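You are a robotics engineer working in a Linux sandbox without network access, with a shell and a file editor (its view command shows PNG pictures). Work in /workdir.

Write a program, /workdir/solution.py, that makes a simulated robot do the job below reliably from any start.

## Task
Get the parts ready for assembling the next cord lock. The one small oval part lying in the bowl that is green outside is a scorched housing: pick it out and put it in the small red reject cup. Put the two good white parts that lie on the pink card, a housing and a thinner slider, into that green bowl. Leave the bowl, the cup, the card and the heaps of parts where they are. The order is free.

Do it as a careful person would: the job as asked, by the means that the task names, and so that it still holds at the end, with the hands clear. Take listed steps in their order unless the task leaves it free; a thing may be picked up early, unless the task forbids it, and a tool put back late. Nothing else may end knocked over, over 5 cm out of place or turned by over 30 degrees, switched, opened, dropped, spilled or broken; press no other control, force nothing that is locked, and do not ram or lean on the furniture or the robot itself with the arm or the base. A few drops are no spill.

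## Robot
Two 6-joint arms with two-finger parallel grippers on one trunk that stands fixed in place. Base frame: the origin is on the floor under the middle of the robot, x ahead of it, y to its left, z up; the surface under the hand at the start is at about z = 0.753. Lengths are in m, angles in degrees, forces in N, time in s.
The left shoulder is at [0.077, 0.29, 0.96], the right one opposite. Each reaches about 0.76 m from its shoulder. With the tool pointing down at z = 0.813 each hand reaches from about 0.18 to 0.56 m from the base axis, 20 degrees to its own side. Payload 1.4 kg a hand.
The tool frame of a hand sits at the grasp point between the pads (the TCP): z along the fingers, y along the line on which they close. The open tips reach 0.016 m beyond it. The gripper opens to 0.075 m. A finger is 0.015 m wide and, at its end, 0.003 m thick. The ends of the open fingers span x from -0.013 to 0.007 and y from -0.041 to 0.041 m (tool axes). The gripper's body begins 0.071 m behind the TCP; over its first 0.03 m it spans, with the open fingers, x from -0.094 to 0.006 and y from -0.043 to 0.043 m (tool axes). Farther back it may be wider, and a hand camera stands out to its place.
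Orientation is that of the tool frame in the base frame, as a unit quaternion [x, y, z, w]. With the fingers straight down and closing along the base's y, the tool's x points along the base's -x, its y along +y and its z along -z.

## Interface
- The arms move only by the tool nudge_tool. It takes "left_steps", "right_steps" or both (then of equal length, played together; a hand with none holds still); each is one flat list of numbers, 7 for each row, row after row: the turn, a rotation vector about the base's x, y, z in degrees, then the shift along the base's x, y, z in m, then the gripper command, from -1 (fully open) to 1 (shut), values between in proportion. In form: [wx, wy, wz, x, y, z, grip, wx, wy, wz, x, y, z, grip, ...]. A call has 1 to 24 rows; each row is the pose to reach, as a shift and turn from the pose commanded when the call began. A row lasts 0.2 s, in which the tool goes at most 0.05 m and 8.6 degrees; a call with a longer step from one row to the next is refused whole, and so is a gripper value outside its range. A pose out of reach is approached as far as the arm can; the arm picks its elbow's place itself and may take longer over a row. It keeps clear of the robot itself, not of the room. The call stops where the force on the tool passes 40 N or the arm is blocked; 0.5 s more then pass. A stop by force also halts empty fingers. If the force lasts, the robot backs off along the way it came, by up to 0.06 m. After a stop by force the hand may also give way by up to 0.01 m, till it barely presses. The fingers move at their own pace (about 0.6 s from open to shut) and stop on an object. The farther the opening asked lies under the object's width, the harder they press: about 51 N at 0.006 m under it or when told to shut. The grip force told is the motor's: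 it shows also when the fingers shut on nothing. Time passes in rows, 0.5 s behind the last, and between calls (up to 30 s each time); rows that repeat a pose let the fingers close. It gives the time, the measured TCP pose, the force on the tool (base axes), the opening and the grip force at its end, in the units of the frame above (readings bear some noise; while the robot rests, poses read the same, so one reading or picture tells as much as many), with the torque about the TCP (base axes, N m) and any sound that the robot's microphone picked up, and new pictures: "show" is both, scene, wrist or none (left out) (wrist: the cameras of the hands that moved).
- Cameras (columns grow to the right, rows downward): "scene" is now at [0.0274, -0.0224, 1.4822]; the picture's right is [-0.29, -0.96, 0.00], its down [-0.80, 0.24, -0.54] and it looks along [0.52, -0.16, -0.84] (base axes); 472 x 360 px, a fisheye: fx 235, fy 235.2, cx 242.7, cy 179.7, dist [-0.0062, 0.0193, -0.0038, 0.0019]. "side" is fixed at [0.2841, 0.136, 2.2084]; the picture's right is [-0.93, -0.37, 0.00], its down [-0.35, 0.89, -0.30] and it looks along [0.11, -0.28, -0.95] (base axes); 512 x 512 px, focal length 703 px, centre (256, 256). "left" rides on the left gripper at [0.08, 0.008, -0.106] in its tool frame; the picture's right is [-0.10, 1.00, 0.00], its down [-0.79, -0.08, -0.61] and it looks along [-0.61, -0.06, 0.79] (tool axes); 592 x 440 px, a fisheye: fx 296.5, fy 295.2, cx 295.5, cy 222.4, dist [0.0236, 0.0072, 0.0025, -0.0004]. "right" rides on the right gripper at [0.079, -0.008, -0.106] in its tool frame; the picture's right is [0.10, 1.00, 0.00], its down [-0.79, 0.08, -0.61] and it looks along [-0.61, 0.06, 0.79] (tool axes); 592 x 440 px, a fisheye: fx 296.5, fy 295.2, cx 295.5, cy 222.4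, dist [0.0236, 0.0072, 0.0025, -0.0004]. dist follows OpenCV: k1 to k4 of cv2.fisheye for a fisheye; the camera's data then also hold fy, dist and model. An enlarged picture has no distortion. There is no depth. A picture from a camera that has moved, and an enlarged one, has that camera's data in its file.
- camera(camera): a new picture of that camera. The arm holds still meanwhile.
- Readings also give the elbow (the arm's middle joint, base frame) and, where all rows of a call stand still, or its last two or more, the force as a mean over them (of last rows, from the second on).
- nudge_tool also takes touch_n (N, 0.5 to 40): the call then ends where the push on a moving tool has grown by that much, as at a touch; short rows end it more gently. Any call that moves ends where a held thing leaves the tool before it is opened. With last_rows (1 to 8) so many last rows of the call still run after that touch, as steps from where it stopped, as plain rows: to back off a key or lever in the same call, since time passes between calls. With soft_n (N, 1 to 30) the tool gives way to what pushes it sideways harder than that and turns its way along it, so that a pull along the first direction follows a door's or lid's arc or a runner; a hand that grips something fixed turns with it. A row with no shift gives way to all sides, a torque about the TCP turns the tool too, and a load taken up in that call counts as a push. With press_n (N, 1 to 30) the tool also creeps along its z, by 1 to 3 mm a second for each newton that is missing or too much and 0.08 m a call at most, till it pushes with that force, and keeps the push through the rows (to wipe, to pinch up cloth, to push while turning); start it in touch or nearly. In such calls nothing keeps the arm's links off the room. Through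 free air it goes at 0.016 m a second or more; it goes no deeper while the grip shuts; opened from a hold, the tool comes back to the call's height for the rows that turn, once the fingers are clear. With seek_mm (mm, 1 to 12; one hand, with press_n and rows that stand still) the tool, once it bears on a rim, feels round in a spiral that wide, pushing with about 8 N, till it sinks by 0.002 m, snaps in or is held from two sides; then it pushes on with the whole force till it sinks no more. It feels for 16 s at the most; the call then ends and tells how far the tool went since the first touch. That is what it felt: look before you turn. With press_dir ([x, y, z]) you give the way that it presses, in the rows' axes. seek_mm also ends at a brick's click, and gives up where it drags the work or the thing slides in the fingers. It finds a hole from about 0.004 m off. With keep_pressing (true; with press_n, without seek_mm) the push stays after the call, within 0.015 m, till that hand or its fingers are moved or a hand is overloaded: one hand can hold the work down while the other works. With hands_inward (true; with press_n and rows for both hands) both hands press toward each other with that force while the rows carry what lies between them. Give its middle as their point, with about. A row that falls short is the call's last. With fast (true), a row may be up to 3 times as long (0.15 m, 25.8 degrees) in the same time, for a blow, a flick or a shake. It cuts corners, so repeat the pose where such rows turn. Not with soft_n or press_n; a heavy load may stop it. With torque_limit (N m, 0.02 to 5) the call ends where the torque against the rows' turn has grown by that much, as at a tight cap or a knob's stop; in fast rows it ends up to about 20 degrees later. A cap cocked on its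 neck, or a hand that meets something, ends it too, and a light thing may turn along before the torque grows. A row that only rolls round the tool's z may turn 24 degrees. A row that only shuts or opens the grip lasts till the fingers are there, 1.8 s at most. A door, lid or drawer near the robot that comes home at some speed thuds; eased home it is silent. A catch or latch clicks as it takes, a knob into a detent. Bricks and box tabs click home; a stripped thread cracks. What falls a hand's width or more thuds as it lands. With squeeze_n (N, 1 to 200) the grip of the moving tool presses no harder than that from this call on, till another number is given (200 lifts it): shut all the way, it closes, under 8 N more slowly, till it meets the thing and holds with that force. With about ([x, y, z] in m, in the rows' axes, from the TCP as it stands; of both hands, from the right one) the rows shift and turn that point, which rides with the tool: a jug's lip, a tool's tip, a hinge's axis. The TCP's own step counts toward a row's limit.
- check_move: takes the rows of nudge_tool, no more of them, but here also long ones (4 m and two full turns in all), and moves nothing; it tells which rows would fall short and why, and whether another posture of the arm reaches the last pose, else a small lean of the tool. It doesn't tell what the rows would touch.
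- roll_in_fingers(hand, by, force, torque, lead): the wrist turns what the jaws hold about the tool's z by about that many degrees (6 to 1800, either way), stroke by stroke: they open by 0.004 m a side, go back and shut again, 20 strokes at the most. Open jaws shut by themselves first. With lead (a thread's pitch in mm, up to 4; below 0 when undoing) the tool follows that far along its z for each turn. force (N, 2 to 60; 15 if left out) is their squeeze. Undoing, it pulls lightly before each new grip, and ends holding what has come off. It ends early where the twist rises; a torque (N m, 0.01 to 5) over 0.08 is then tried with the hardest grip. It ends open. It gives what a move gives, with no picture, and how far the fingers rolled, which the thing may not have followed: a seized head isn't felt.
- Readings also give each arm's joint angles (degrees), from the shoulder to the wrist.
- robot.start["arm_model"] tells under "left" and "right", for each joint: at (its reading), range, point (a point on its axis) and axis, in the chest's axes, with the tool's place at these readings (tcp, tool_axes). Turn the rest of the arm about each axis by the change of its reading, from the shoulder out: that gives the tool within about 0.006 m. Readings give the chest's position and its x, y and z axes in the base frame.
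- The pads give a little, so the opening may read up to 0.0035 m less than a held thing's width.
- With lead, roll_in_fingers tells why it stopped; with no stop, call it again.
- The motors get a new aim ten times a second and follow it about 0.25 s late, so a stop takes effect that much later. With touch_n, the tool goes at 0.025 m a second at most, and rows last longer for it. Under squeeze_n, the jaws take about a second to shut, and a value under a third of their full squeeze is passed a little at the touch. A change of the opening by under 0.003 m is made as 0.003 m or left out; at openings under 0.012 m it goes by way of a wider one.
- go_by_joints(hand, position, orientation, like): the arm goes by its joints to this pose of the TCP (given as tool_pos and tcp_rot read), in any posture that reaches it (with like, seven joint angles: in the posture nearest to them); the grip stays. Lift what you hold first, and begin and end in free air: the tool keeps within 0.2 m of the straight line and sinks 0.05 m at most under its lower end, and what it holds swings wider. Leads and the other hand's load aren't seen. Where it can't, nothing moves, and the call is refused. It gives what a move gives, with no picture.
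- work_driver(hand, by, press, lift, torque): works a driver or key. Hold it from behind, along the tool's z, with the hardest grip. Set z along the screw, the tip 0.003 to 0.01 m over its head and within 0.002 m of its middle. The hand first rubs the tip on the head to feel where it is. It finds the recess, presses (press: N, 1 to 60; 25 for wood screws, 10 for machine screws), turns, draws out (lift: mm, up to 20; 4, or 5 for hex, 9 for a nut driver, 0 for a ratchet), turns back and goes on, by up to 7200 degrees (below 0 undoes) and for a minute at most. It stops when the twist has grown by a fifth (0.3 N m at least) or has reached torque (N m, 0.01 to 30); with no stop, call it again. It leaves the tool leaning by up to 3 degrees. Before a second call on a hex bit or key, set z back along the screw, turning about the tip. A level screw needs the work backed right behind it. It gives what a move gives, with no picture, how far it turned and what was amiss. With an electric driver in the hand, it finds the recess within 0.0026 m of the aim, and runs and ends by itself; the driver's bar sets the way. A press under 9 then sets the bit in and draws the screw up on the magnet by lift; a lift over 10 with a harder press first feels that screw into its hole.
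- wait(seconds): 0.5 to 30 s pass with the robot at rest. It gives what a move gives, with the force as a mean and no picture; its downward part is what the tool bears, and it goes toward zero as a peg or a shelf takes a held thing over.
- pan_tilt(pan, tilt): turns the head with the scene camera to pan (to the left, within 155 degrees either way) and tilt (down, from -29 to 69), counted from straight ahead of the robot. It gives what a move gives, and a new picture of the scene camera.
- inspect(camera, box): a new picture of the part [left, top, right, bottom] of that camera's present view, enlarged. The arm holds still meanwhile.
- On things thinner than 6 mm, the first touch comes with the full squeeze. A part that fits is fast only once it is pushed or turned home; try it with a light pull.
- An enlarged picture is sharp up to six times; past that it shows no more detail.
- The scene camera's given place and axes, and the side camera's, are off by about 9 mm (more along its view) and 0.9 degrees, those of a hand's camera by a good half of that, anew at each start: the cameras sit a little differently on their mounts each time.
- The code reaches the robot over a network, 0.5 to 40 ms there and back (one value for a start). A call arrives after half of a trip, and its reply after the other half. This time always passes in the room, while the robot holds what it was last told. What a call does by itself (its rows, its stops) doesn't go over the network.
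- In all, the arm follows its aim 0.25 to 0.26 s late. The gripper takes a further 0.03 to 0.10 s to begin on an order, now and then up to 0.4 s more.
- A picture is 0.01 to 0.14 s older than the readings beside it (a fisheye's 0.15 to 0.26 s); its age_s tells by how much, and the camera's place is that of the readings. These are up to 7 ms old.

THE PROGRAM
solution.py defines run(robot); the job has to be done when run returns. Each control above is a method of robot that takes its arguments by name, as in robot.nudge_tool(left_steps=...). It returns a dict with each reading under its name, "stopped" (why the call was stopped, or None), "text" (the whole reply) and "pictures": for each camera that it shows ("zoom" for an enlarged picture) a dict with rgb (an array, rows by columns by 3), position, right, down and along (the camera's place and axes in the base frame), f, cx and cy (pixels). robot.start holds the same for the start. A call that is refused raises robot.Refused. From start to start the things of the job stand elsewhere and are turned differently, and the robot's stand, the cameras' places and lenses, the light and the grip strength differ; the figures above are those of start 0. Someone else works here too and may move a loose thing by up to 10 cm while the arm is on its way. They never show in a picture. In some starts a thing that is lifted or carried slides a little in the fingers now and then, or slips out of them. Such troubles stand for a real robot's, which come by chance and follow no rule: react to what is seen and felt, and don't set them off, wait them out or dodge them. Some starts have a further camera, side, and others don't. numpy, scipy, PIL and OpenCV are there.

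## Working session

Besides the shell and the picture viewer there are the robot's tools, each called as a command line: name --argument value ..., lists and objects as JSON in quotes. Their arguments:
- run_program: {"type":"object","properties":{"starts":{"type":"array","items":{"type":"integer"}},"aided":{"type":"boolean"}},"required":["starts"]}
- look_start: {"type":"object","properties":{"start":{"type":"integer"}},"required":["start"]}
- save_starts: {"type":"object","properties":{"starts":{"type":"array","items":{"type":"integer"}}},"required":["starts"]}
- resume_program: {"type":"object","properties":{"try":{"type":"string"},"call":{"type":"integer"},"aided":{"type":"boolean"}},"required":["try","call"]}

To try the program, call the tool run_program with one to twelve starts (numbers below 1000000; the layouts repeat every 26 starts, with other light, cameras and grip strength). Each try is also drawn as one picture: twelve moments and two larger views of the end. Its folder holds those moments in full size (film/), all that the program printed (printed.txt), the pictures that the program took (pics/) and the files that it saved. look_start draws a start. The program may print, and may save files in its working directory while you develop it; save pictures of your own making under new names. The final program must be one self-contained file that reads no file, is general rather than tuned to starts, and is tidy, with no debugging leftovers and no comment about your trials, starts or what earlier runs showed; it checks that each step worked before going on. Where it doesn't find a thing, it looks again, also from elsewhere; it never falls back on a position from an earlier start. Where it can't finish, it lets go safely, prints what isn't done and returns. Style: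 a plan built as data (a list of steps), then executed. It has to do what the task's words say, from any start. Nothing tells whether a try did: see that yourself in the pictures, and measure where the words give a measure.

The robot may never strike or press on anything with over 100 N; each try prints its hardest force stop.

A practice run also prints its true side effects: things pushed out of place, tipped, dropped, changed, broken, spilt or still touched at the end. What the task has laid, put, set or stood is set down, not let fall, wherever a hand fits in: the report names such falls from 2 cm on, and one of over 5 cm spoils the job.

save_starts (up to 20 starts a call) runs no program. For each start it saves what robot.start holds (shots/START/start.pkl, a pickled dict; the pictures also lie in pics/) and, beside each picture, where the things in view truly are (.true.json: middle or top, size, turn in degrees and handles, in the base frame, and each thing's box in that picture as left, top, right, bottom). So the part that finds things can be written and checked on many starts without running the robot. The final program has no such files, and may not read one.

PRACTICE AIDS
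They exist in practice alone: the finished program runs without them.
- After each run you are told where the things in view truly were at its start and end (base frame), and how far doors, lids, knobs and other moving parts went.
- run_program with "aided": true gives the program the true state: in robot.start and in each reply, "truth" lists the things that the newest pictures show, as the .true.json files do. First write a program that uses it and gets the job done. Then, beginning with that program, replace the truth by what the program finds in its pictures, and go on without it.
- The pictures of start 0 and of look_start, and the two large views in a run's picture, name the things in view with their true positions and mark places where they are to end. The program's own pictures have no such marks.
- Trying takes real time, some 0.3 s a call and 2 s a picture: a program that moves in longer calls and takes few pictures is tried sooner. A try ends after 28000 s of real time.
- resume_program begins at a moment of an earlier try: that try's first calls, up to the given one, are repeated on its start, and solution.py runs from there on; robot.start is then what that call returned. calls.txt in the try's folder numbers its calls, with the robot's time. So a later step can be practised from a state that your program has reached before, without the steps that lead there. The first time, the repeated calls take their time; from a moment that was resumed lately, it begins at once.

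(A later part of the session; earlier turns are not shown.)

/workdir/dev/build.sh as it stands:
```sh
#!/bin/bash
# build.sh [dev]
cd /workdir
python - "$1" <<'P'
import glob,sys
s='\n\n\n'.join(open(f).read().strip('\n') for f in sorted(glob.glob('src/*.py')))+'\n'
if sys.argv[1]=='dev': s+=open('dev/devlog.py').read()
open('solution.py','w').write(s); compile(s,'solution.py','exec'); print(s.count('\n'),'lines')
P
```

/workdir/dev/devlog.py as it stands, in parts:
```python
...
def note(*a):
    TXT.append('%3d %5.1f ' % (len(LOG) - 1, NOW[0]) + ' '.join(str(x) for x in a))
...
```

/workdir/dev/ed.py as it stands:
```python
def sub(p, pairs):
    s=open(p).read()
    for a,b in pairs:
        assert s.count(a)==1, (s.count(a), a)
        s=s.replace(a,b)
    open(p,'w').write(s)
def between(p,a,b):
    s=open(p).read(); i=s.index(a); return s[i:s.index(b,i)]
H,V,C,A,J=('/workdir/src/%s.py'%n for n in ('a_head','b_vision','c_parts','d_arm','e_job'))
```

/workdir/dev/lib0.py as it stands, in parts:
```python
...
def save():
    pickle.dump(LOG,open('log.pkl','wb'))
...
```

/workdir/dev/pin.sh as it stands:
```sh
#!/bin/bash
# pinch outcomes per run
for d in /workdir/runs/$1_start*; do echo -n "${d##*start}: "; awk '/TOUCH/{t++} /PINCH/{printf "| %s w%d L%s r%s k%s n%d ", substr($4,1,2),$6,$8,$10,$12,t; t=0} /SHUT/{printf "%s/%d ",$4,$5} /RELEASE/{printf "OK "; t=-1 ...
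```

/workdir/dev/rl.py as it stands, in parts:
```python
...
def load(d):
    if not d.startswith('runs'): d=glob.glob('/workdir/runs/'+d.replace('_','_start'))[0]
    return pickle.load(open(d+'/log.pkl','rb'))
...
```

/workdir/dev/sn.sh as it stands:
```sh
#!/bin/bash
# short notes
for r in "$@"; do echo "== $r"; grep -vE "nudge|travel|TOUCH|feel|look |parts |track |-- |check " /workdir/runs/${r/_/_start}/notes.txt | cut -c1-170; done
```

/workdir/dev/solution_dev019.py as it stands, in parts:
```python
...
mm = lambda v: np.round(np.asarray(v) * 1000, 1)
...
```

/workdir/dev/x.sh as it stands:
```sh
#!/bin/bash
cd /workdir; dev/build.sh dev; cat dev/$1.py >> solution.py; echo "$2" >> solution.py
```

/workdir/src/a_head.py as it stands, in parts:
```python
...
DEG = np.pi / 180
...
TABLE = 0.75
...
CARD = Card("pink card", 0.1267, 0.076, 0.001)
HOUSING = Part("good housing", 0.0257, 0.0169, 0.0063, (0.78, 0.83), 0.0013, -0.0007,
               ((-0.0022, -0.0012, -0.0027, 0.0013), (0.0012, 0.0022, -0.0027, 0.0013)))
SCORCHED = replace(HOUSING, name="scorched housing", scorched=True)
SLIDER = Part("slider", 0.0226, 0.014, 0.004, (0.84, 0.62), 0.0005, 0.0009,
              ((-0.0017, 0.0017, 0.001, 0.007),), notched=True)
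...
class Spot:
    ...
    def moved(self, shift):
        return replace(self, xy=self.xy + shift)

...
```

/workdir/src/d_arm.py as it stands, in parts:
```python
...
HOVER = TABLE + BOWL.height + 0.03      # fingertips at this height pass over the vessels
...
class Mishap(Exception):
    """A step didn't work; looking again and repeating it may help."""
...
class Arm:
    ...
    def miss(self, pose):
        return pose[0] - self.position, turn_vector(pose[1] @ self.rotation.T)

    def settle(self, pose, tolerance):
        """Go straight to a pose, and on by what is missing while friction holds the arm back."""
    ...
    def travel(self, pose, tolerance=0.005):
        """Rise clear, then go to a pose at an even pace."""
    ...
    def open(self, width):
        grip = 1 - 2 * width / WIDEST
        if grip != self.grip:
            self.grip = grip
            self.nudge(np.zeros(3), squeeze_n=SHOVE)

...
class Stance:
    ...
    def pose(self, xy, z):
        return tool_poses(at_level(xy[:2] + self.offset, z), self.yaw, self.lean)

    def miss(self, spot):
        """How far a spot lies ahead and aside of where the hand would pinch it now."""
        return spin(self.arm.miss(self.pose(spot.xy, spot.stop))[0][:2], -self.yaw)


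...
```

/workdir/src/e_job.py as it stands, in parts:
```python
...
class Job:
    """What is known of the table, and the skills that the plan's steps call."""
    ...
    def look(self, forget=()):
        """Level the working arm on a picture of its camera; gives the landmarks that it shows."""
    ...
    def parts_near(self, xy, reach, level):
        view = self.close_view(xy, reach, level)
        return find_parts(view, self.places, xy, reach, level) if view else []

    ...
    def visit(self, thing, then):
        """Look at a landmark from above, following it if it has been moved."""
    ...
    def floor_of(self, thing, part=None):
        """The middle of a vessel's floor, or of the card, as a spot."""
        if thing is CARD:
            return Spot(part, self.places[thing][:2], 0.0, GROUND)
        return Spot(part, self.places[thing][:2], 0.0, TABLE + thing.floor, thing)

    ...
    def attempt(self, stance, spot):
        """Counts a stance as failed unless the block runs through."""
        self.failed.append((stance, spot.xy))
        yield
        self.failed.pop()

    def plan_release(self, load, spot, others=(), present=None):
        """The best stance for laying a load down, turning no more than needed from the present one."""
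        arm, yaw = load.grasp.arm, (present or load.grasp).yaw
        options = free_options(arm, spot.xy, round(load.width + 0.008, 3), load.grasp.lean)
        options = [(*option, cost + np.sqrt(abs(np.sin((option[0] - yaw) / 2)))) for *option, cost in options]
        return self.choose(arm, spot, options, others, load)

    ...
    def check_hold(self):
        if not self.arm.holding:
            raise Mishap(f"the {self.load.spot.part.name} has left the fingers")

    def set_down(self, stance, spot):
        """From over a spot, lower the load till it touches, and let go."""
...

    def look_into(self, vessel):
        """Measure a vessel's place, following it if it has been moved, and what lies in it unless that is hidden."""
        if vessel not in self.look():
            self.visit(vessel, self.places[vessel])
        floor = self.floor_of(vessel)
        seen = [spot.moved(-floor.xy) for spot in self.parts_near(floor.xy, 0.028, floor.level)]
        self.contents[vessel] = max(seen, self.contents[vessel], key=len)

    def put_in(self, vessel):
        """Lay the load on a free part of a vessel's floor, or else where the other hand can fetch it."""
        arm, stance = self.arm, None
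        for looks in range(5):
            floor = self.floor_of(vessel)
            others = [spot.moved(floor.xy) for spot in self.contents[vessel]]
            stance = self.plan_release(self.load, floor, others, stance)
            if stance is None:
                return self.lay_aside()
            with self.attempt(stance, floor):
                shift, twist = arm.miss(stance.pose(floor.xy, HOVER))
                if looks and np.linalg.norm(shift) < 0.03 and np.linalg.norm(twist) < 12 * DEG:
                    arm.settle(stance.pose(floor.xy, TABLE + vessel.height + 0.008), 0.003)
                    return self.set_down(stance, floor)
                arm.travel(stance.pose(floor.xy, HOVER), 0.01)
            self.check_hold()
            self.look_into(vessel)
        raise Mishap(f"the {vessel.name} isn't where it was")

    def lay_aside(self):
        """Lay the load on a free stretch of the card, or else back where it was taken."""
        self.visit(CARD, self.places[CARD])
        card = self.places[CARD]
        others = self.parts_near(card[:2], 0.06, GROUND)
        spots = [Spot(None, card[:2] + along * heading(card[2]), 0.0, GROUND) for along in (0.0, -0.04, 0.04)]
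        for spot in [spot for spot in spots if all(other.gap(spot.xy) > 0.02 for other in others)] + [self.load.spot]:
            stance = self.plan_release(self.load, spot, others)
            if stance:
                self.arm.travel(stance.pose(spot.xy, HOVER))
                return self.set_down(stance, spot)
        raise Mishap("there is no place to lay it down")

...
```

View /workdir/dev/m1.png

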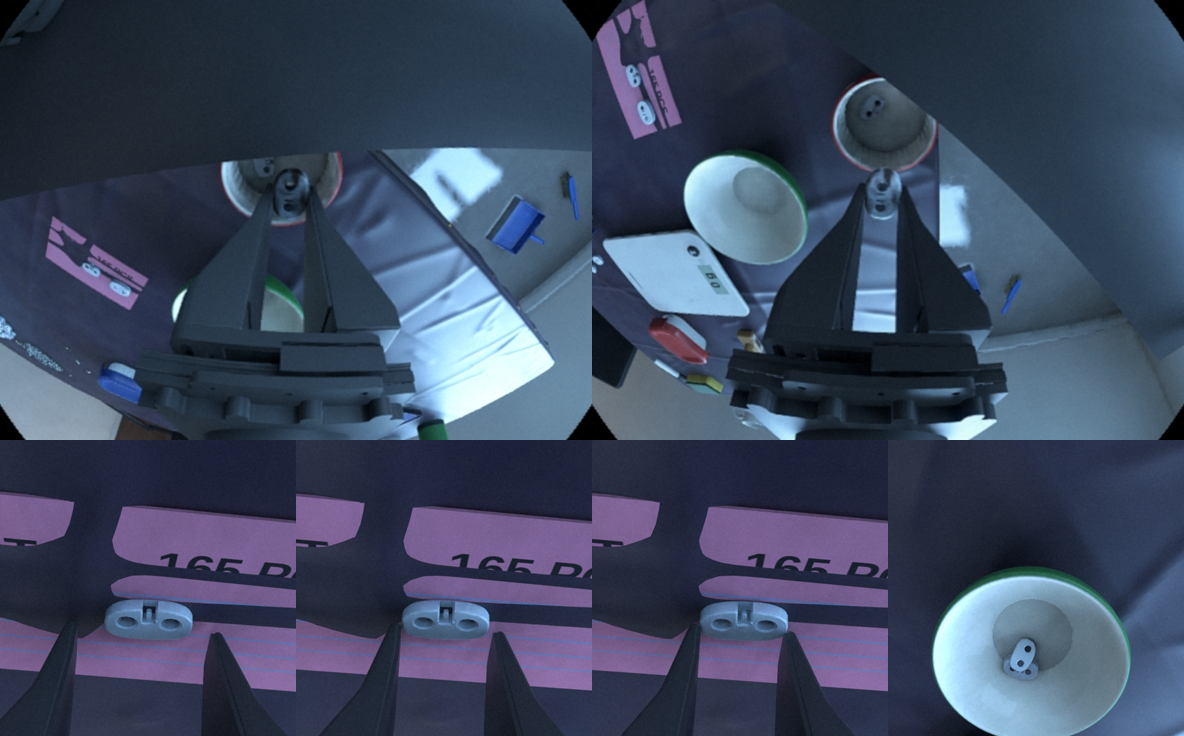

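```bash
cd /workdir && for f in $(grep -l -E "left the tool|has left the fingers" runs/0{2[0-9],3[0-9]}_start*/notes.txt); do if ! grep -q "^def x_\|x_shake\|# X" ${f%notes.txt}solution.py; then n=$(grep -cE "left the tool|has left the fingers" $f); echo -n "${f:5:11}($n) "; fi; done; echo; for r in 036_start52 036_start55 039_start71; do echo == $r; grep -B4 -E "left the tool|has left the fingers" runs/$r/notes.txt | cut -c1-165; done; cat dev/x_shake.py | head -50
```

```text
025_start16(3) 025_start2/(3) 026_start12(2) 026_start15(1) 026_start18(2) 026_start23(1) 027_start20(1) 028_start11(1) 028_start20(1) 029_start11(3) 031_start1/(1) 032_start33(1) 032_start35(1) 033_start28(2) 033_start31(1) 033_start33(1) 033_start35(1) 034_start22(1) 035_start22(2) 035_start31(2) 036_start52(1) 036_start55(2) 039_start71(1) 
== 036_start52
101 156.1 parts [434.5  56.1] 0.028 | 
102 158.1    nudge [ 0.   0.  12.2] got [ 0.3 -0.8 10.6] tw [0. 0. 0.] tip z 84.4 F [ 1.3  0.1 -0.4] op 16.5
102 158.1   travel right [442.3  51.1 847.3] miss [ 3.2  0.4 -4.4] [43.7 58.8  0.  44.7 62.  92.7 -0.6]
103 158.1 look right tilt [1.9 2.3] shift [-0.1  0.3 -2.6] bowl[434.8  55.2] card[543.5 -88.3]
104 159.9 !! play the right arm stopped: stopped in row 5 (right hand): the held thing left the tool; the commanded pose is now the measured one
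== 036_start55
 36  60.2    nudge [  2.7 -15.5  -3.7] got [  2.7 -15.5  -4. ] tw [ 1.1 -0.  -2. ] tip z 79.7 F [ 3.   1.3 -0.8] op 15.8
 36  60.2   travel right [ 422.6 -216.3  847.3] miss [0.  0.  0.3] [ 12.4  25.3   0.  104.5  37.   88.9  -0.1]
 37  60.2 look right tilt [-0.9 -2.1] shift [-0.1  0.8  2.9] bowl[439.6  49.1]  cup[ 425.9 -215. ] card[ 533.2 -105.9]
 38  60.2 parts [ 425.9 -215. ] 0.028 | earlier @[ 418.9 -203.9] 32  cup 1.48
 39  68.9 !! play the right arm stopped: stopped in row 24 (right hand): the held thing left the tool; the commanded pose is now the measured one
--
111 168.4 PINCH slid w 22.6 lean 15 rel 1.9 skew 0
112 171.8    nudge [ 0.   0.  82.6] got [-12.2  -5.2  59.7] tw [0. 0. 0.] tip z 63.0 F [-0.5  0.  -2.3] op 22.1
113 173.6    nudge [ 0.  0. 23.] got [ 1.7  0.8 27.5] tw [0. 0. 0.] tip z 90.5 F [ 6.1  2.4 -0.8] op 22.1
113 173.6 -- put_in
116 187.4 !! play the right arm stopped: stopped in row 4 (right hand): the held thing left the tool; the commanded pose is now the measured one
== 039_start71
 36  49.0 check right hand would fall short: row 3, 4, 5, 6, 7, 8, 9, 10, 11, 12, 13, 14, 15, 16, 17, 18, 19, 20, 21, 22, 23 (
 37  53.2   travel right [ 187.8 -206.9  845.3] miss [ 2.2 -0.6 -0.2] [ 26.6  -6.    0.  143.2  44.8  86.7  23.6]
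 38  53.2 look right tilt [-2.5  1.2] shift [0.  0.1 0.6] card[ 303.  -436.1]
 38  53.2 -- visit
 39  56.2 !! play the right arm stopped: stopped in row 9 (right hand): the held thing left the tool; the commanded pose is now the measured one

def rel(job, spot):
    a = job.arm
    return mm(spin(spot.xy - (a.position + a.rotation @ HEEL)[:2], -np.arctan2(*(-a.rotation[1::-1, 0]))))
PART = [SLIDER]
def trial(job, yaw, lean, ahead=0, first=-2, ease=8, sq=3, speed=0.035, legs=2):
    globals()['EASE'] = ease / 1000; n0 = sum('TOUCH' in t for t in TXT)
    arm = job.arm
    spot = job.spots[PART[0]]
    if abs(spot.xy - job.places[CARD][:2])[1] > 0.06 or abs(spot.xy - job.places[CARD][:2])[0] > 0.036: raise GiveUp('off card')
    opts = [o for o in grasp_options(spot) if o[1] >= lean * DEG - 0.01 and np.cos(o[0] - yaw * DEG) > 0.7]
    g = best_stance(arm, spot, opts, job.places, job.neighbours)
    if g is None: return print('no stance', yaw, lean)
    g = replace(g, offset=heading(g.yaw) * ahead / 1000)
    note('TRIAL', st(g))
    arm.open(g.opening)
    if np.linalg.norm(arm.miss(g.pose(spot.xy, spot.stop))[1]) > 12 * DEG or distance(arm.position, spot.xy) > 0.03 or arm.tip_height > HOVER - 0.02:
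        arm.travel(g.pose(spot.xy, HOVER)); job.look(); spot = job.sight(spot, 0.04)
    spot = job.straddle(spot, g); job.spots[PART[0]] = spot; load = Load(spot, g)
    out = [f'{PART[0].name[:4]} Y{yaw} L{g.lean / DEG:.0f} f{first} e{ease} n{sum("TOUCH" in t for t in TXT) - n0} {rel(job, spot)}']
    n = -1; home = job.places[CARD][:2] + (0, 0.0 if PART[0] is SLIDER else 0.04)
    try:
        arm.open(load.width + first / 1000)
        arm.grip = 1.0; arm.nudge(np.zeros(3), squeeze_n=sq)
        out.append('%.1f/%.0f' % (arm.opening * 1000, arm.reading('gripper_force')))
        t = job.track(spot); out.append('%s' % rel(job, t) if t is not spot else 'unseen')
        if arm.opening > 0.005:
            arm.nudge(UP * 0.03, pace=0.004); arm.lift(spot.stop + 0.022)
            ops = []
            for n in range(legs):
                goal = home + (0, 0.005 if n % 2 else -0.035) * np.array(1 if PART[0] is SLIDER else -0.5)
                arm.nudge(arm.miss(g.pose(goal, spot.stop + 0.02))[0], pace=speed / 5); ops.append(round(arm.opening * 1000, 1))
            job.close_view(arm.position[:2], 0.012, spot.stop + 0.02)
            spot = replace(spot, xy=home)
            arm.settle(g.pose(spot.xy, spot.stop + 0.015), 0.005)
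            arm.touch_down(g.pose(spot.xy, spot.stop)); out.append('OK')
    except Mishap as e:
        out.append(f'LOST in leg {n}'); spot = replace(spot, xy=arm.position[:2]); arm.rest()
    print(' | '.join(out))
    arm.open(g.opening); arm.lift(spot.stop + 0.03)
    job.spots[PART[0]] = job.sight(spot, 0.04)
def _run(robot):
    job = Job(robot); job.survey(); job.go_look(job.places[CARD], job.places[CARD]); job.calibrate(); job.locate(SLIDER, CARD, CARD)
    for part, *t in TRIALS(job.places[CARD]):
        if part is not PART[0]: PART[0] = part; job.locate(part, CARD, CARD)
        try: trial(job, *t)
        except Mishap as e: print(t, e); job.recover(); job.locate(part, CARD, CARD)
```

```bash
cd /workdir && python - <<'P'
from PIL import Image,ImageDraw
fs=['060_left','077_left','136_right']
M=Image.new('RGB',(1200,300))
for i,f in enumerate(fs): M.paste(Image.open(f'runs/044_start124/pics/{f}.png').convert('RGB').crop((235,130,355,250)).resize((300,300),Image.BICUBIC),(300*i,0))
M.paste(Image.open(f'runs/044_start124/pics/129_zoom.png').convert('RGB').resize((300,300)),(900,0))
M.save('dev/m1.png')
P
```

```text
(no output)
```

View /workdir/dev/m1.png

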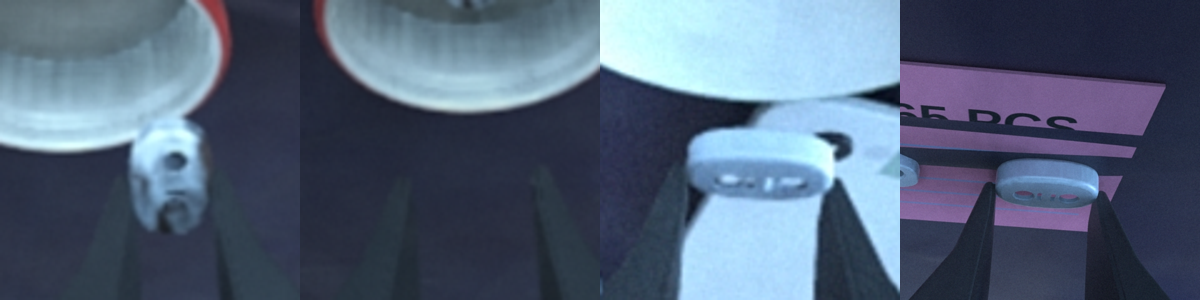

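```bash
cd /workdir && cat > /tmp/e.py <<'E'
import sys; sys.path.insert(0,'/workdir/dev')
from ed import *
old=between(J,'    def look_into(self, vessel):','    def lay_aside(self):')
new='''    def look_into(self, vessel):
        """Measure what lies in a vessel, unless some of it is hidden."""
        floor = self.floor_of(vessel)
        seen = [spot.moved(-floor.xy) for spot in self.parts_near(floor.xy, 0.028, floor.level)]
        self.contents[vessel] = max(seen, self.contents[vessel], key=len)

    def put_in(self, vessel):
        """Lay the load on a free part of a vessel's floor, or else where the other hand can fetch it.

        A vessel that isn't seen from over it has been moved or is hidden: it is measured from elsewhere."""
        arm, stance, visited = self.arm, None, False
        for looks in range(5):
            floor = self.floor_of(vessel)
            others = [spot.moved(floor.xy) for spot in self.contents[vessel]]
            stance = self.plan_release(self.load, floor, others, stance)
            if stance is None:
                return self.lay_aside()
            with self.attempt(stance, floor):
                shift, twist = arm.miss(stance.pose(floor.xy, HOVER))
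                if looks and np.linalg.norm(shift) < 0.03 and np.linalg.norm(twist) < 12 * DEG:
                    arm.settle(stance.pose(floor.xy, TABLE + vessel.height + 0.008), 0.003)
                    return self.set_down(stance, floor)
                arm.travel(stance.pose(floor.xy, HOVER), 0.01)
            self.check_hold()
            if vessel not in self.look() and not visited:
                self.visit(vessel, floor.xy)
                visited = True
            self.look_into(vessel)
        raise Mishap(f"the hand doesn't come to rest over the {vessel.name}")

'''
sub(J,[(old,new)])
E
python /tmp/e.py && dev/build.sh dev
```

```text
1603 lines
```

run_program --starts '[123,124]' --aided true

```text
start 123: the program ran to its end; ended at 181 s after 208 calls; force stops 0; side effects: none; picture: runs/045_start123/film.png
truly, at the start (base frame, m): scorched cord lock housing middle [0.339, -0.269, 0.761], turned 45.0 degrees; reject cup middle [0.202, -0.214, 0.768], turned -8.0 degrees; cord lock housing middle [0.332, -0.417, 0.754], turned 45.0 degrees; weighing bowl middle [0.339, -0.269, 0.775], turned 45.0 degrees; cord lock slider middle [0.305, -0.446, 0.753], turned 45.0 degrees; cord lock housing middle [0.111, -0.978, 0.768], turned -35.0 degrees; cord lock housing middle [0.098, -0.955, 0.766], turned 163.0 degrees; cord lock housing middle [0.136, -0.953, 0.763], turned 123.0 degrees; cord lock housing middle [0.12, -0.953, 0.769], turned 78.0 degrees; cord lock housing middle [0.138, -0.97, 0.767], turned 129.0 degrees; cord lock housing middle [0.115, -0.934, 0.765], turned 94.0 degrees; cord lock housing middle [0.074, -0.932, 0.759], turned -77.0 degrees; cord lock housing middle [0.074, -0.96, 0.766], turned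 -104.0 degrees; cord lock housing middle [0.14, -0.94, 0.77], turned -22.0 degrees; cord lock housing middle [0.153, -0.911, 0.757], turned 176.0 degrees; cord lock housing middle [0.13, -0.918, 0.76], turned -39.0 degrees
truly, at the end (base frame, m): scorched cord lock housing middle [0.186, -0.212, 0.761], turned -7.0 degrees; reject cup middle [0.201, -0.214, 0.768], turned -8.0 degrees; cord lock housing middle [0.336, -0.277, 0.761], turned 34.0 degrees; weighing bowl middle [0.339, -0.269, 0.775], turned 45.0 degrees; cord lock slider middle [0.335, -0.259, 0.76], turned 30.0 degrees; cord lock housing middle [0.113, -0.92, 0.753], turned 100.0 degrees; cord lock housing middle [0.111, -0.978, 0.768], turned -35.0 degrees; cord lock housing middle [0.098, -0.955, 0.766], turned 163.0 degrees; cord lock housing middle [0.136, -0.953, 0.763], turned 123.0 degrees; cord lock housing middle [0.12, -0.953, 0.769], turned 78.0 degrees; cord lock housing middle [0.138, -0.97, 0.767], turned 129.0 degrees; cord lock housing middle [0.115, -0.934, 0.765], turned 94.0 degrees; cord lock housing middle [0.074, -0.932, 0.759], turned -77.0 degrees; cord lock housing middle [0.074, -0.96, 0.766], turned -104.0 degrees; cord lock housing middle [0.14, -0.94, 0.77], turned -22.0 degrees; cord lock housing middle [0.153, -0.911, 0.757], turned 176.0 degrees
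Done.
robot s 181, calls 133, real s 392

start 124: the program ran to its end; ended at 250 s after 219 calls; force stops 0; side effects: none; picture: runs/045_start124/film.png
truly, at the start (base frame, m): scorched cord lock housing middle [0.48, 0.05, 0.761], turned 90.0 degrees; reject cup middle [0.399, -0.175, 0.768], turned 156.0 degrees; cord lock housing middle [0.58, -0.06, 0.754], turned 90.0 degrees; weighing bowl middle [0.48, 0.05, 0.775], turned 90.0 degrees; cord lock slider middle [0.581, -0.1, 0.753], turned 90.0 degrees; cord lock housing middle [0.82, -0.613, 0.768], turned 10.0 degrees; cord lock housing middle [0.795, -0.606, 0.766], turned -152.0 degrees; cord lock housing middle [0.82, -0.577, 0.763], turned 168.0 degrees; cord lock housing middle [0.809, -0.588, 0.769], turned 123.0 degrees; cord lock housing middle [0.833, -0.588, 0.767], turned 174.0 degrees; cord lock housing middle [0.792, -0.579, 0.765], turned 139.0 degrees; cord lock housing middle [0.762, -0.606, 0.759], turned -32.0 degrees; cord lock housing middle [0.781, -0.626, 0.766], turned -59.0 degrees; cord lock housing middle [0.814, -0.565, 0.77], turned 23.0 degrees; cord lock housing middle [0.802, -0.536, 0.757], turned -139.0 degrees; cord lock housing middle [0.792, -0.557, 0.76], turned 6.0 degrees
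truly, at the end (base frame, m): scorched cord lock housing middle [0.401, -0.182, 0.761], turned 109.0 degrees; reject cup middle [0.398, -0.174, 0.768], turned 156.0 degrees; cord lock housing middle [0.49, 0.051, 0.761], turned 105.0 degrees; weighing bowl middle [0.48, 0.05, 0.775], turned 90.0 degrees; cord lock slider middle [0.47, 0.048, 0.76], turned 104.0 degrees; cord lock housing middle [0.82, -0.613, 0.768], turned 10.0 degrees; cord lock housing middle [0.795, -0.606, 0.766], turned -152.0 degrees; cord lock housing middle [0.82, -0.577, 0.763], turned 168.0 degrees; cord lock housing middle [0.809, -0.588, 0.769], turned 123.0 degrees; cord lock housing middle [0.833, -0.588, 0.767], turned 174.0 degrees; cord lock housing middle [0.792, -0.579, 0.765], turned 139.0 degrees; cord lock housing middle [0.762, -0.606, 0.759], turned -32.0 degrees; cord lock housing middle [0.781, -0.626, 0.766], turned -59.0 degrees; cord lock housing middle [0.814, -0.565, 0.77], turned 23.0 degrees; cord lock housing middle [0.792, -0.557, 0.76], turned 6.0 degrees; cord lock housing middle [0.775, -0.614, 0.768], turned 114.0 degrees
Done.
robot s 250, calls 181, real s 502
```

```bash
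cd /workdir && dev/pin.sh 045; dev/sn.sh 045_123 045_124
```

```text
123: 16.5/5 | sc w16 L0 r5.2 k-1 n1 OK 16.3/6 | go w16 L0 r3.5 k-1 n1 OK 22.6/3 | sl w22 L0 r6.1 k0 n1 OK 
124: 16.4/6 | sc w16 L0 r2.0 k0 n1 OK 25.2/6 | go w25 L30 r-0.3 k1 n2 OK 22.1/6 | sl w22 L25 r-0.2 k0 n2 OK 
== 045_123
  9  11.8 GRASP right yaw 46 lean 0 op 30 off [0. 0.] cost 0.0
 12  18.3 calibrate right True [-2.8  3.9  0.9]
 16  21.9 GRASP right yaw 46 lean 0 op 30 off [0. 0.] cost 0.0
 30  39.5 SHUT 16.5 5.8
 31  39.5 PINCH scor w 16.9 lean 0 rel 5.2 skew -1
 41  57.7 RELEASE right yaw -11 lean -5 op 25 off [-14.7   2.9] cost 7.1
 58  79.7 GRASP right yaw 45 lean 0 op 37 off [0. 0.] cost 0.0
 62  86.7 GRASP right yaw 46 lean 0 op 37 off [0. 0.] cost 0.0
 74 102.0 SHUT 16.3 6.4
 75 102.0 PINCH good w 16.9 lean 0 rel 3.5 skew -1
 80 110.4 RELEASE right yaw 37 lean 0 op 25 off [-1.3 -6.6] cost 1.1
 93 127.4 GRASP right yaw -44 lean 0 op 36 off [0. 0.] cost 0.0
 97 132.6 GRASP right yaw -44 lean 0 op 36 off [0. 0.] cost 0.0
112 151.1 SHUT 22.6 3.1
113 151.1 PINCH slid w 22.6 lean 0 rel 6.1 skew 0
119 162.9 RELEASE right yaw -53 lean 15 op 31 off [-10.8  14.4] cost 4.5
== 045_124
  7  11.9 GRASP left yaw -94 lean 5 op 30 off [0. 0.] cost 0.1
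  8  17.8 SHORT  row 1 (row 1: joint 4 at its end (1 is at the shoulder); short by 0.005 m and 1.0 degrees)
right jo
 14  27.1 calibrate left True [ 7.8 -4.5 -3.6]
 19  32.7 GRASP left yaw -91 lean 0 op 30 off [0. 0.] cost 0.0
 35  53.2 SHUT 16.4 6.3
 36  53.2 PINCH scor w 16.9 lean 0 rel 2.0 skew 0
 41  62.1 RELEASE left yaw -71 lean 30 op 25 off [0. 0.] cost 3.0
 59  83.7 GRASP right yaw -0 lean 30 op 39 off [0. 0.] cost 3.8
 64  99.5 calibrate right True [0.5 0.4 8. ]
 68 103.4 GRASP right yaw -4 lean 30 op 39 off [0. 0.] cost 3.8
 71 106.2 GRASP right yaw -4 lean 30 op 39 off [0. 0.] cost 3.8
102 145.0 SHUT 25.2 6.7
103 145.0 PINCH good w 25.7 lean 30 rel -0.3 skew 1
109 154.4 RELEASE right yaw 10 lean 25 op 34 off [8.9 1.5] cost 0.7
123 171.5 GRASP right yaw -3 lean 25 op 36 off [0. 0.] cost 1.6
128 177.7 GRASP right yaw -3 lean 25 op 36 off [0. 0.] cost 1.6
159 218.1 SHUT 22.1 6.9
160 218.1 PINCH slid w 22.6 lean 25 rel -0.2 skew 0
165 227.4 RELEASE right yaw 10 lean 25 op 31 off [-13.3  -2.3] cost 0.9
178 240.7 SHORT  row 18 (row 18: joint 4 at its end (1 is at the shoulder); short by 0.011 m and 1.0 degrees)
right 
```

```bash
cd /workdir && cat > dev/x_moved.py <<'E'

SH = {SCORCHED: (-0.06, 0.06), HOUSING: (-0.03, -0.085), SLIDER: (0.0, -0.07)}
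SV = [(0.05, -0.07), (-0.06, 0.07), (0.02, -0.02)]
_ap, _pi = Job.approach, Job.put_in
def approach(j, spot, target):
    d = SH.pop(spot.part, None)
    if d:
        d = np.array(d); note('WRONG', spot.part.name, mm(d))
        if spot.part is not SLIDER:
            home = spot.vessel or CARD
            j.places[home] = j.places[home] + np.append(d, 0)
            j.neighbours = [n.moved(d) for n in j.neighbours]
        spot = j.spots[spot.part] = spot.moved(d)
    return _ap(j, spot, target)
DONE = set()
def put_in(j, vessel):
    if j.load.spot.part not in DONE:
        DONE.add(j.load.spot.part); d = SV.pop(0); note('WRONG', vessel.name, mm(d))
        j.places[vessel] = j.places[vessel] + np.append(d, 0)
    return _pi(j, vessel)
Job.approach, Job.put_in = approach, put_in
E
dev/x.sh x_moved ""
```

```text
1603 lines
```

run_program --starts '[107,118]' --aided true

```text
start 107: the program ran to its end; ended at 287 s after 276 calls; force stops 0; side effects: none; picture: runs/046_start107/film.png
truly, at the start (base frame, m): scorched cord lock housing middle [0.43, 0.05, 0.761], turned 90.0 degrees; reject cup middle [0.425, -0.214, 0.768], turned -155.0 degrees; cord lock housing middle [0.53, -0.06, 0.754], turned 90.0 degrees; weighing bowl middle [0.43, 0.05, 0.775], turned 90.0 degrees; cord lock slider middle [0.531, -0.1, 0.753], turned 90.0 degrees; cord lock housing middle [0.77, -0.613, 0.768], turned 10.0 degrees; cord lock housing middle [0.745, -0.606, 0.766], turned -152.0 degrees; cord lock housing middle [0.77, -0.577, 0.763], turned 168.0 degrees; cord lock housing middle [0.759, -0.588, 0.769], turned 123.0 degrees; cord lock housing middle [0.783, -0.588, 0.767], turned 174.0 degrees; cord lock housing middle [0.742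, -0.579, 0.765], turned 139.0 degrees; cord lock housing middle [0.712, -0.606, 0.759], turned -32.0 degrees; cord lock housing middle [0.731, -0.626, 0.766], turned -59.0 degrees; cord lock housing middle [0.764, -0.565, 0.77], turned 23.0 degrees; cord lock housing middle [0.752, -0.536, 0.757], turned -139.0 degrees; cord lock housing middle [0.742, -0.557, 0.76], turned 6.0 degrees
truly, at the end (base frame, m): scorched cord lock housing middle [0.426, -0.231, 0.761], turned 105.0 degrees; reject cup middle [0.425, -0.214, 0.768], turned -155.0 degrees; cord lock housing middle [0.44, 0.048, 0.761], turned 75.0 degrees; weighing bowl middle [0.432, 0.05, 0.775], turned 90.0 degrees; cord lock slider middle [0.417, 0.05, 0.76], turned 80.0 degrees; cord lock housing middle [0.77, -0.613, 0.768], turned 10.0 degrees; cord lock housing middle [0.745, -0.606, 0.766], turned -152.0 degrees; cord lock housing middle [0.77, -0.577, 0.763], turned 168.0 degrees; cord lock housing middle [0.759, -0.588, 0.769], turned 123.0 degrees; cord lock housing middle [0.783, -0.588, 0.767], turned 174.0 degrees; cord lock housing middle [0.742, -0.579, 0.765], turned 139.0 degrees; cord lock housing middle [0.712, -0.606, 0.759], turned -32.0 degrees; cord lock housing middle [0.731, -0.626, 0.766], turned -59.0 degrees; cord lock housing middle [0.764, -0.565, 0.77], turned 23.0 degrees; cord lock housing middle [0.752, -0.536, 0.757], turned -139.0 degrees; cord lock housing middle [0.742, -0.557, 0.76], turned 6.0 degrees
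Looking again: the scorched housing isn't seen where it lay.
Looking again: the good housing isn't seen where it lay.
Looking again: the slider isn't seen where it lay.
Done.
robot s 287, calls 213, real s 727

start 118: the program ran to its end; ended at 255 s after 233 calls; force stops 0; side effects: none; picture: runs/046_start118/film.png
truly, at the start (base frame, m): scorched cord lock housing middle [0.43, 0.0, 0.761], turned 90.0 degrees; reject cup middle [0.362, -0.23, 0.768], turned 9.0 degrees; cord lock housing middle [0.53, -0.11, 0.754], turned 90.0 degrees; weighing bowl middle [0.43, 0.0, 0.775], turned 90.0 degrees; cord lock slider middle [0.531, -0.15, 0.753], turned 90.0 degrees; cord lock housing middle [0.77, -0.663, 0.768], turned 10.0 degrees; cord lock housing middle [0.745, -0.656, 0.766], turned -152.0 degrees; cord lock housing middle [0.77, -0.627, 0.763], turned 168.0 degrees; cord lock housing middle [0.759, -0.638, 0.769], turned 123.0 degrees; cord lock housing middle [0.783, -0.638, 0.767], turned 174.0 degrees; cord lock housing middle [0.742, -0.629, 0.765], turned 139.0 degrees; cord lock housing middle [0.712, -0.656, 0.759], turned -32.0 degrees; cord lock housing middle [0.731, -0.676, 0.766], turned -59.0 degrees; cord lock housing middle [0.764, -0.615, 0.77], turned 23.0 degrees; cord lock housing middle [0.752, -0.586, 0.757], turned -139.0 degrees; cord lock housing middle [0.742, -0.607, 0.76], turned 6.0 degrees
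truly, at the end (base frame, m): scorched cord lock housing middle [0.352, -0.214, 0.761], turned -64.0 degrees; reject cup middle [0.362, -0.23, 0.768], turned 9.0 degrees; cord lock housing middle [0.443, 0.0, 0.761], turned -128.0 degrees; weighing bowl middle [0.43, 0.0, 0.775], turned 90.0 degrees; cord lock slider middle [0.419, 0.002, 0.76], turned 97.0 degrees; cord lock housing middle [0.77, -0.663, 0.768], turned 10.0 degrees; cord lock housing middle [0.745, -0.656, 0.766], turned -152.0 degrees; cord lock housing middle [0.77, -0.627, 0.763], turned 168.0 degrees; cord lock housing middle [0.759, -0.638, 0.769], turned 123.0 degrees; cord lock housing middle [0.783, -0.638, 0.767], turned 174.0 degrees; cord lock housing middle [0.742, -0.629, 0.765], turned 139.0 degrees; cord lock housing middle [0.712, -0.656, 0.759], turned -32.0 degrees; cord lock housing middle [0.731, -0.676, 0.766], turned -59.0 degrees; cord lock housing middle [0.764, -0.615, 0.77], turned 23.0 degrees; cord lock housing middle [0.752, -0.586, 0.757], turned -139.0 degrees; cord lock housing middle [0.742, -0.607, 0.76], turned 6.0 degrees
Looking again: the scorched housing isn't seen where it lay.
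Looking again: the good housing isn't seen where it lay.
Looking again: the slider isn't seen where it lay.
Done.
robot s 255, calls 178, real s 644
```

```bash
cd /workdir && dev/pin.sh 046; dev/sn.sh 046_107 046_118 | cut -c1-110
```

```text
107: !pick_up@15 16.5/5 | sc w16 L15 r-0.8 k-8 n3 OK !pick_up@103 16.5/6 | go w16 L25 r0.5 k1 n1 OK !pick_up@163 21.9/4 | sl w22 L15 r-0.9 k1 n1 OK 
118: !pick_up@15 16.6/2 | sc w16 L5 r0.2 k-1 n1 OK !pick_up@69 16.5/5 | go w16 L0 r5.0 k-6 n1 OK !pick_up@125 22.1/5 | sl w22 L10 r1.8 k1 n1 OK 
== 046_107
  8  13.3 WRONG scorched housing [-60.  60.]
  8  13.3 GRASP right yaw 88 lean 15 op 30 off [0. 0.] cost 0.6
 11  19.7 calibrate right True [0.5 0.  0.1]
 15  23.3 !! pick_up the scorched housing isn't seen where it lay
 24  33.6 GRASP right yaw 88 lean 15 op 30 off [0. 0.] cost 0.6
 27  37.8 GRASP right yaw 88 lean 15 op 30 off [0. 0.] cost 0.6
 75  96.1 SHUT 16.5 5.9
 76  96.1 PINCH scor w 16.9 lean 15 rel -0.8 skew -8
 77  99.0 WRONG red cup [ 50. -70.]
 85 115.3 RELEASE right yaw 103 lean 10 op 25 off [  3.5 -14.6] cost 2.0
 99 133.4 WRONG good housing [-30. -85.]
 99 133.4 GRASP right yaw 87 lean 0 op 37 off [0. 0.] cost 0.0
103 141.2 !! pick_up the good housing isn't seen where it lay
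112 150.8 GRASP right yaw 87 lean 25 op 37 off [0. 0.] cost 1.6
116 161.8 GRASP right yaw 88 lean 25 op 37 off [0. 0.] cost 1.6
131 181.6 SHUT 16.5 6.1
132 181.6 PINCH good w 16.9 lean 25 rel 0.5 skew 1
134 185.8 WRONG green bowl [-60.  70.]
145 201.0 RELEASE right yaw 73 lean 20 op 25 off [ 8.6 -2.7] cost 0.9
158 216.9 WRONG slider [  0. -70.]
158 216.9 GRASP right yaw -2 lean 10 op 36 off [0. 0.] cost 0.2
163 223.6 !! pick_up the slider isn't seen where it lay
172 231.1 GRASP right yaw -1 lean 15 op 36 off [0. 0.] cost 0.6
176 239.0 GRASP right yaw -2 lean 15 op 36 off [0. 0.] cost 0.6
190 256.4 SHUT 21.9 4.3
191 256.4 PINCH slid w 22.6 lean 15 rel -0.9 skew 1
193 260.7 WRONG green bowl [ 20. -20.]
197 266.5 RELEASE right yaw -17 lean 20 op 31 off [-12.9   4.1] cost 1.5
210 279.2 SHORT  row 17 (row 17: joint 4 at its end (1 is at the shoulder); short by 0.032 m and 2.0 degrees)
right 
== 046_118
  7  10.1 WRONG scorched housing [-60.  60.]
  7  10.1 GRASP right yaw 87 lean 5 op 30 off [0. 0.] cost 0.1
 10  16.6 calibrate right True [ 5.  -4.7 -0.9]
 15  21.4 !! pick_up the scorched housing isn't seen where it lay
 23  30.1 GRASP right yaw 87 lean 5 op 30 off [0. 0.] cost 0.1
 28  37.5 GRASP right yaw 88 lean 5 op 30 off [0. 0.] cost 0.1
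 40  52.9 SHUT 16.6 2.7
 41  52.9 PINCH scor w 16.9 lean 5 rel 0.2 skew -1
 42  55.7 WRONG red cup [ 50. -70.]
 50  72.0 RELEASE right yaw -62 lean 5 op 25 off [-7.  13.3] cost 1.4
 64  90.7 WRONG good housing [-30. -85.]
 64  90.7 GRASP right yaw 87 lean 0 op 37 off [0. 0.] cost 0.0
 69  99.5 !! pick_up the good housing isn't seen where it lay
 79 111.1 GRASP right yaw -87 lean 0 op 37 off [0. 0.] cost 0.3
 82 122.4 GRASP right yaw -87 lean 0 op 37 off [0. 0.] cost 0.3
 96 140.5 SHUT 16.5 5.1
 97 140.5 PINCH good w 16.9 lean 0 rel 5.0 skew -6
 98 143.5 WRONG green bowl [-60.  70.]
107 158.3 RELEASE right yaw 54 lean 10 op 25 off [ 7.3 -5.2] cost 0.9
120 174.8 WRONG slider [  0. -70.]
120 174.8 GRASP right yaw -2 lean 5 op 36 off [0. 0.] cost 0.1
125 181.9 !! pick_up the slider isn't seen where it lay
134 191.0 GRASP right yaw -2 lean 10 op 36 off [0. 0.] cost 0.2
138 199.2 GRASP right yaw -3 lean 10 op 36 off [0. 0.] cost 0.2
153 223.4 SHUT 22.1 5.7
154 223.4 PINCH slid w 22.6 lean 10 rel 1.8 skew 1
155 226.4 WRONG green bowl [ 20. -20.]
163 235.0 RELEASE right yaw -6 lean 10 op 31 off [-13.4   1.3] cost 0.3
```

```bash
cd /workdir && dev/build.sh && md5sum solution.py && cp solution.py dev/solution_v2.py; awk 'length>120{print "long: "FNR}' solution.py; grep -nE "DEV|truth|pickle|(^|[^._a-z])open\(|trial|aided|start [0-9]" solution.py; grep -n "print(" solution.py
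```

```text
1533 lines
bea4dd81318f78e3b1ff9665c4c65682  solution.py
923:    def open(self, width):
1519:            print(f"Looking again: {reason}.")
1533:    print("Not done: " + "; ".join(undone) if undone else "Done.")
```

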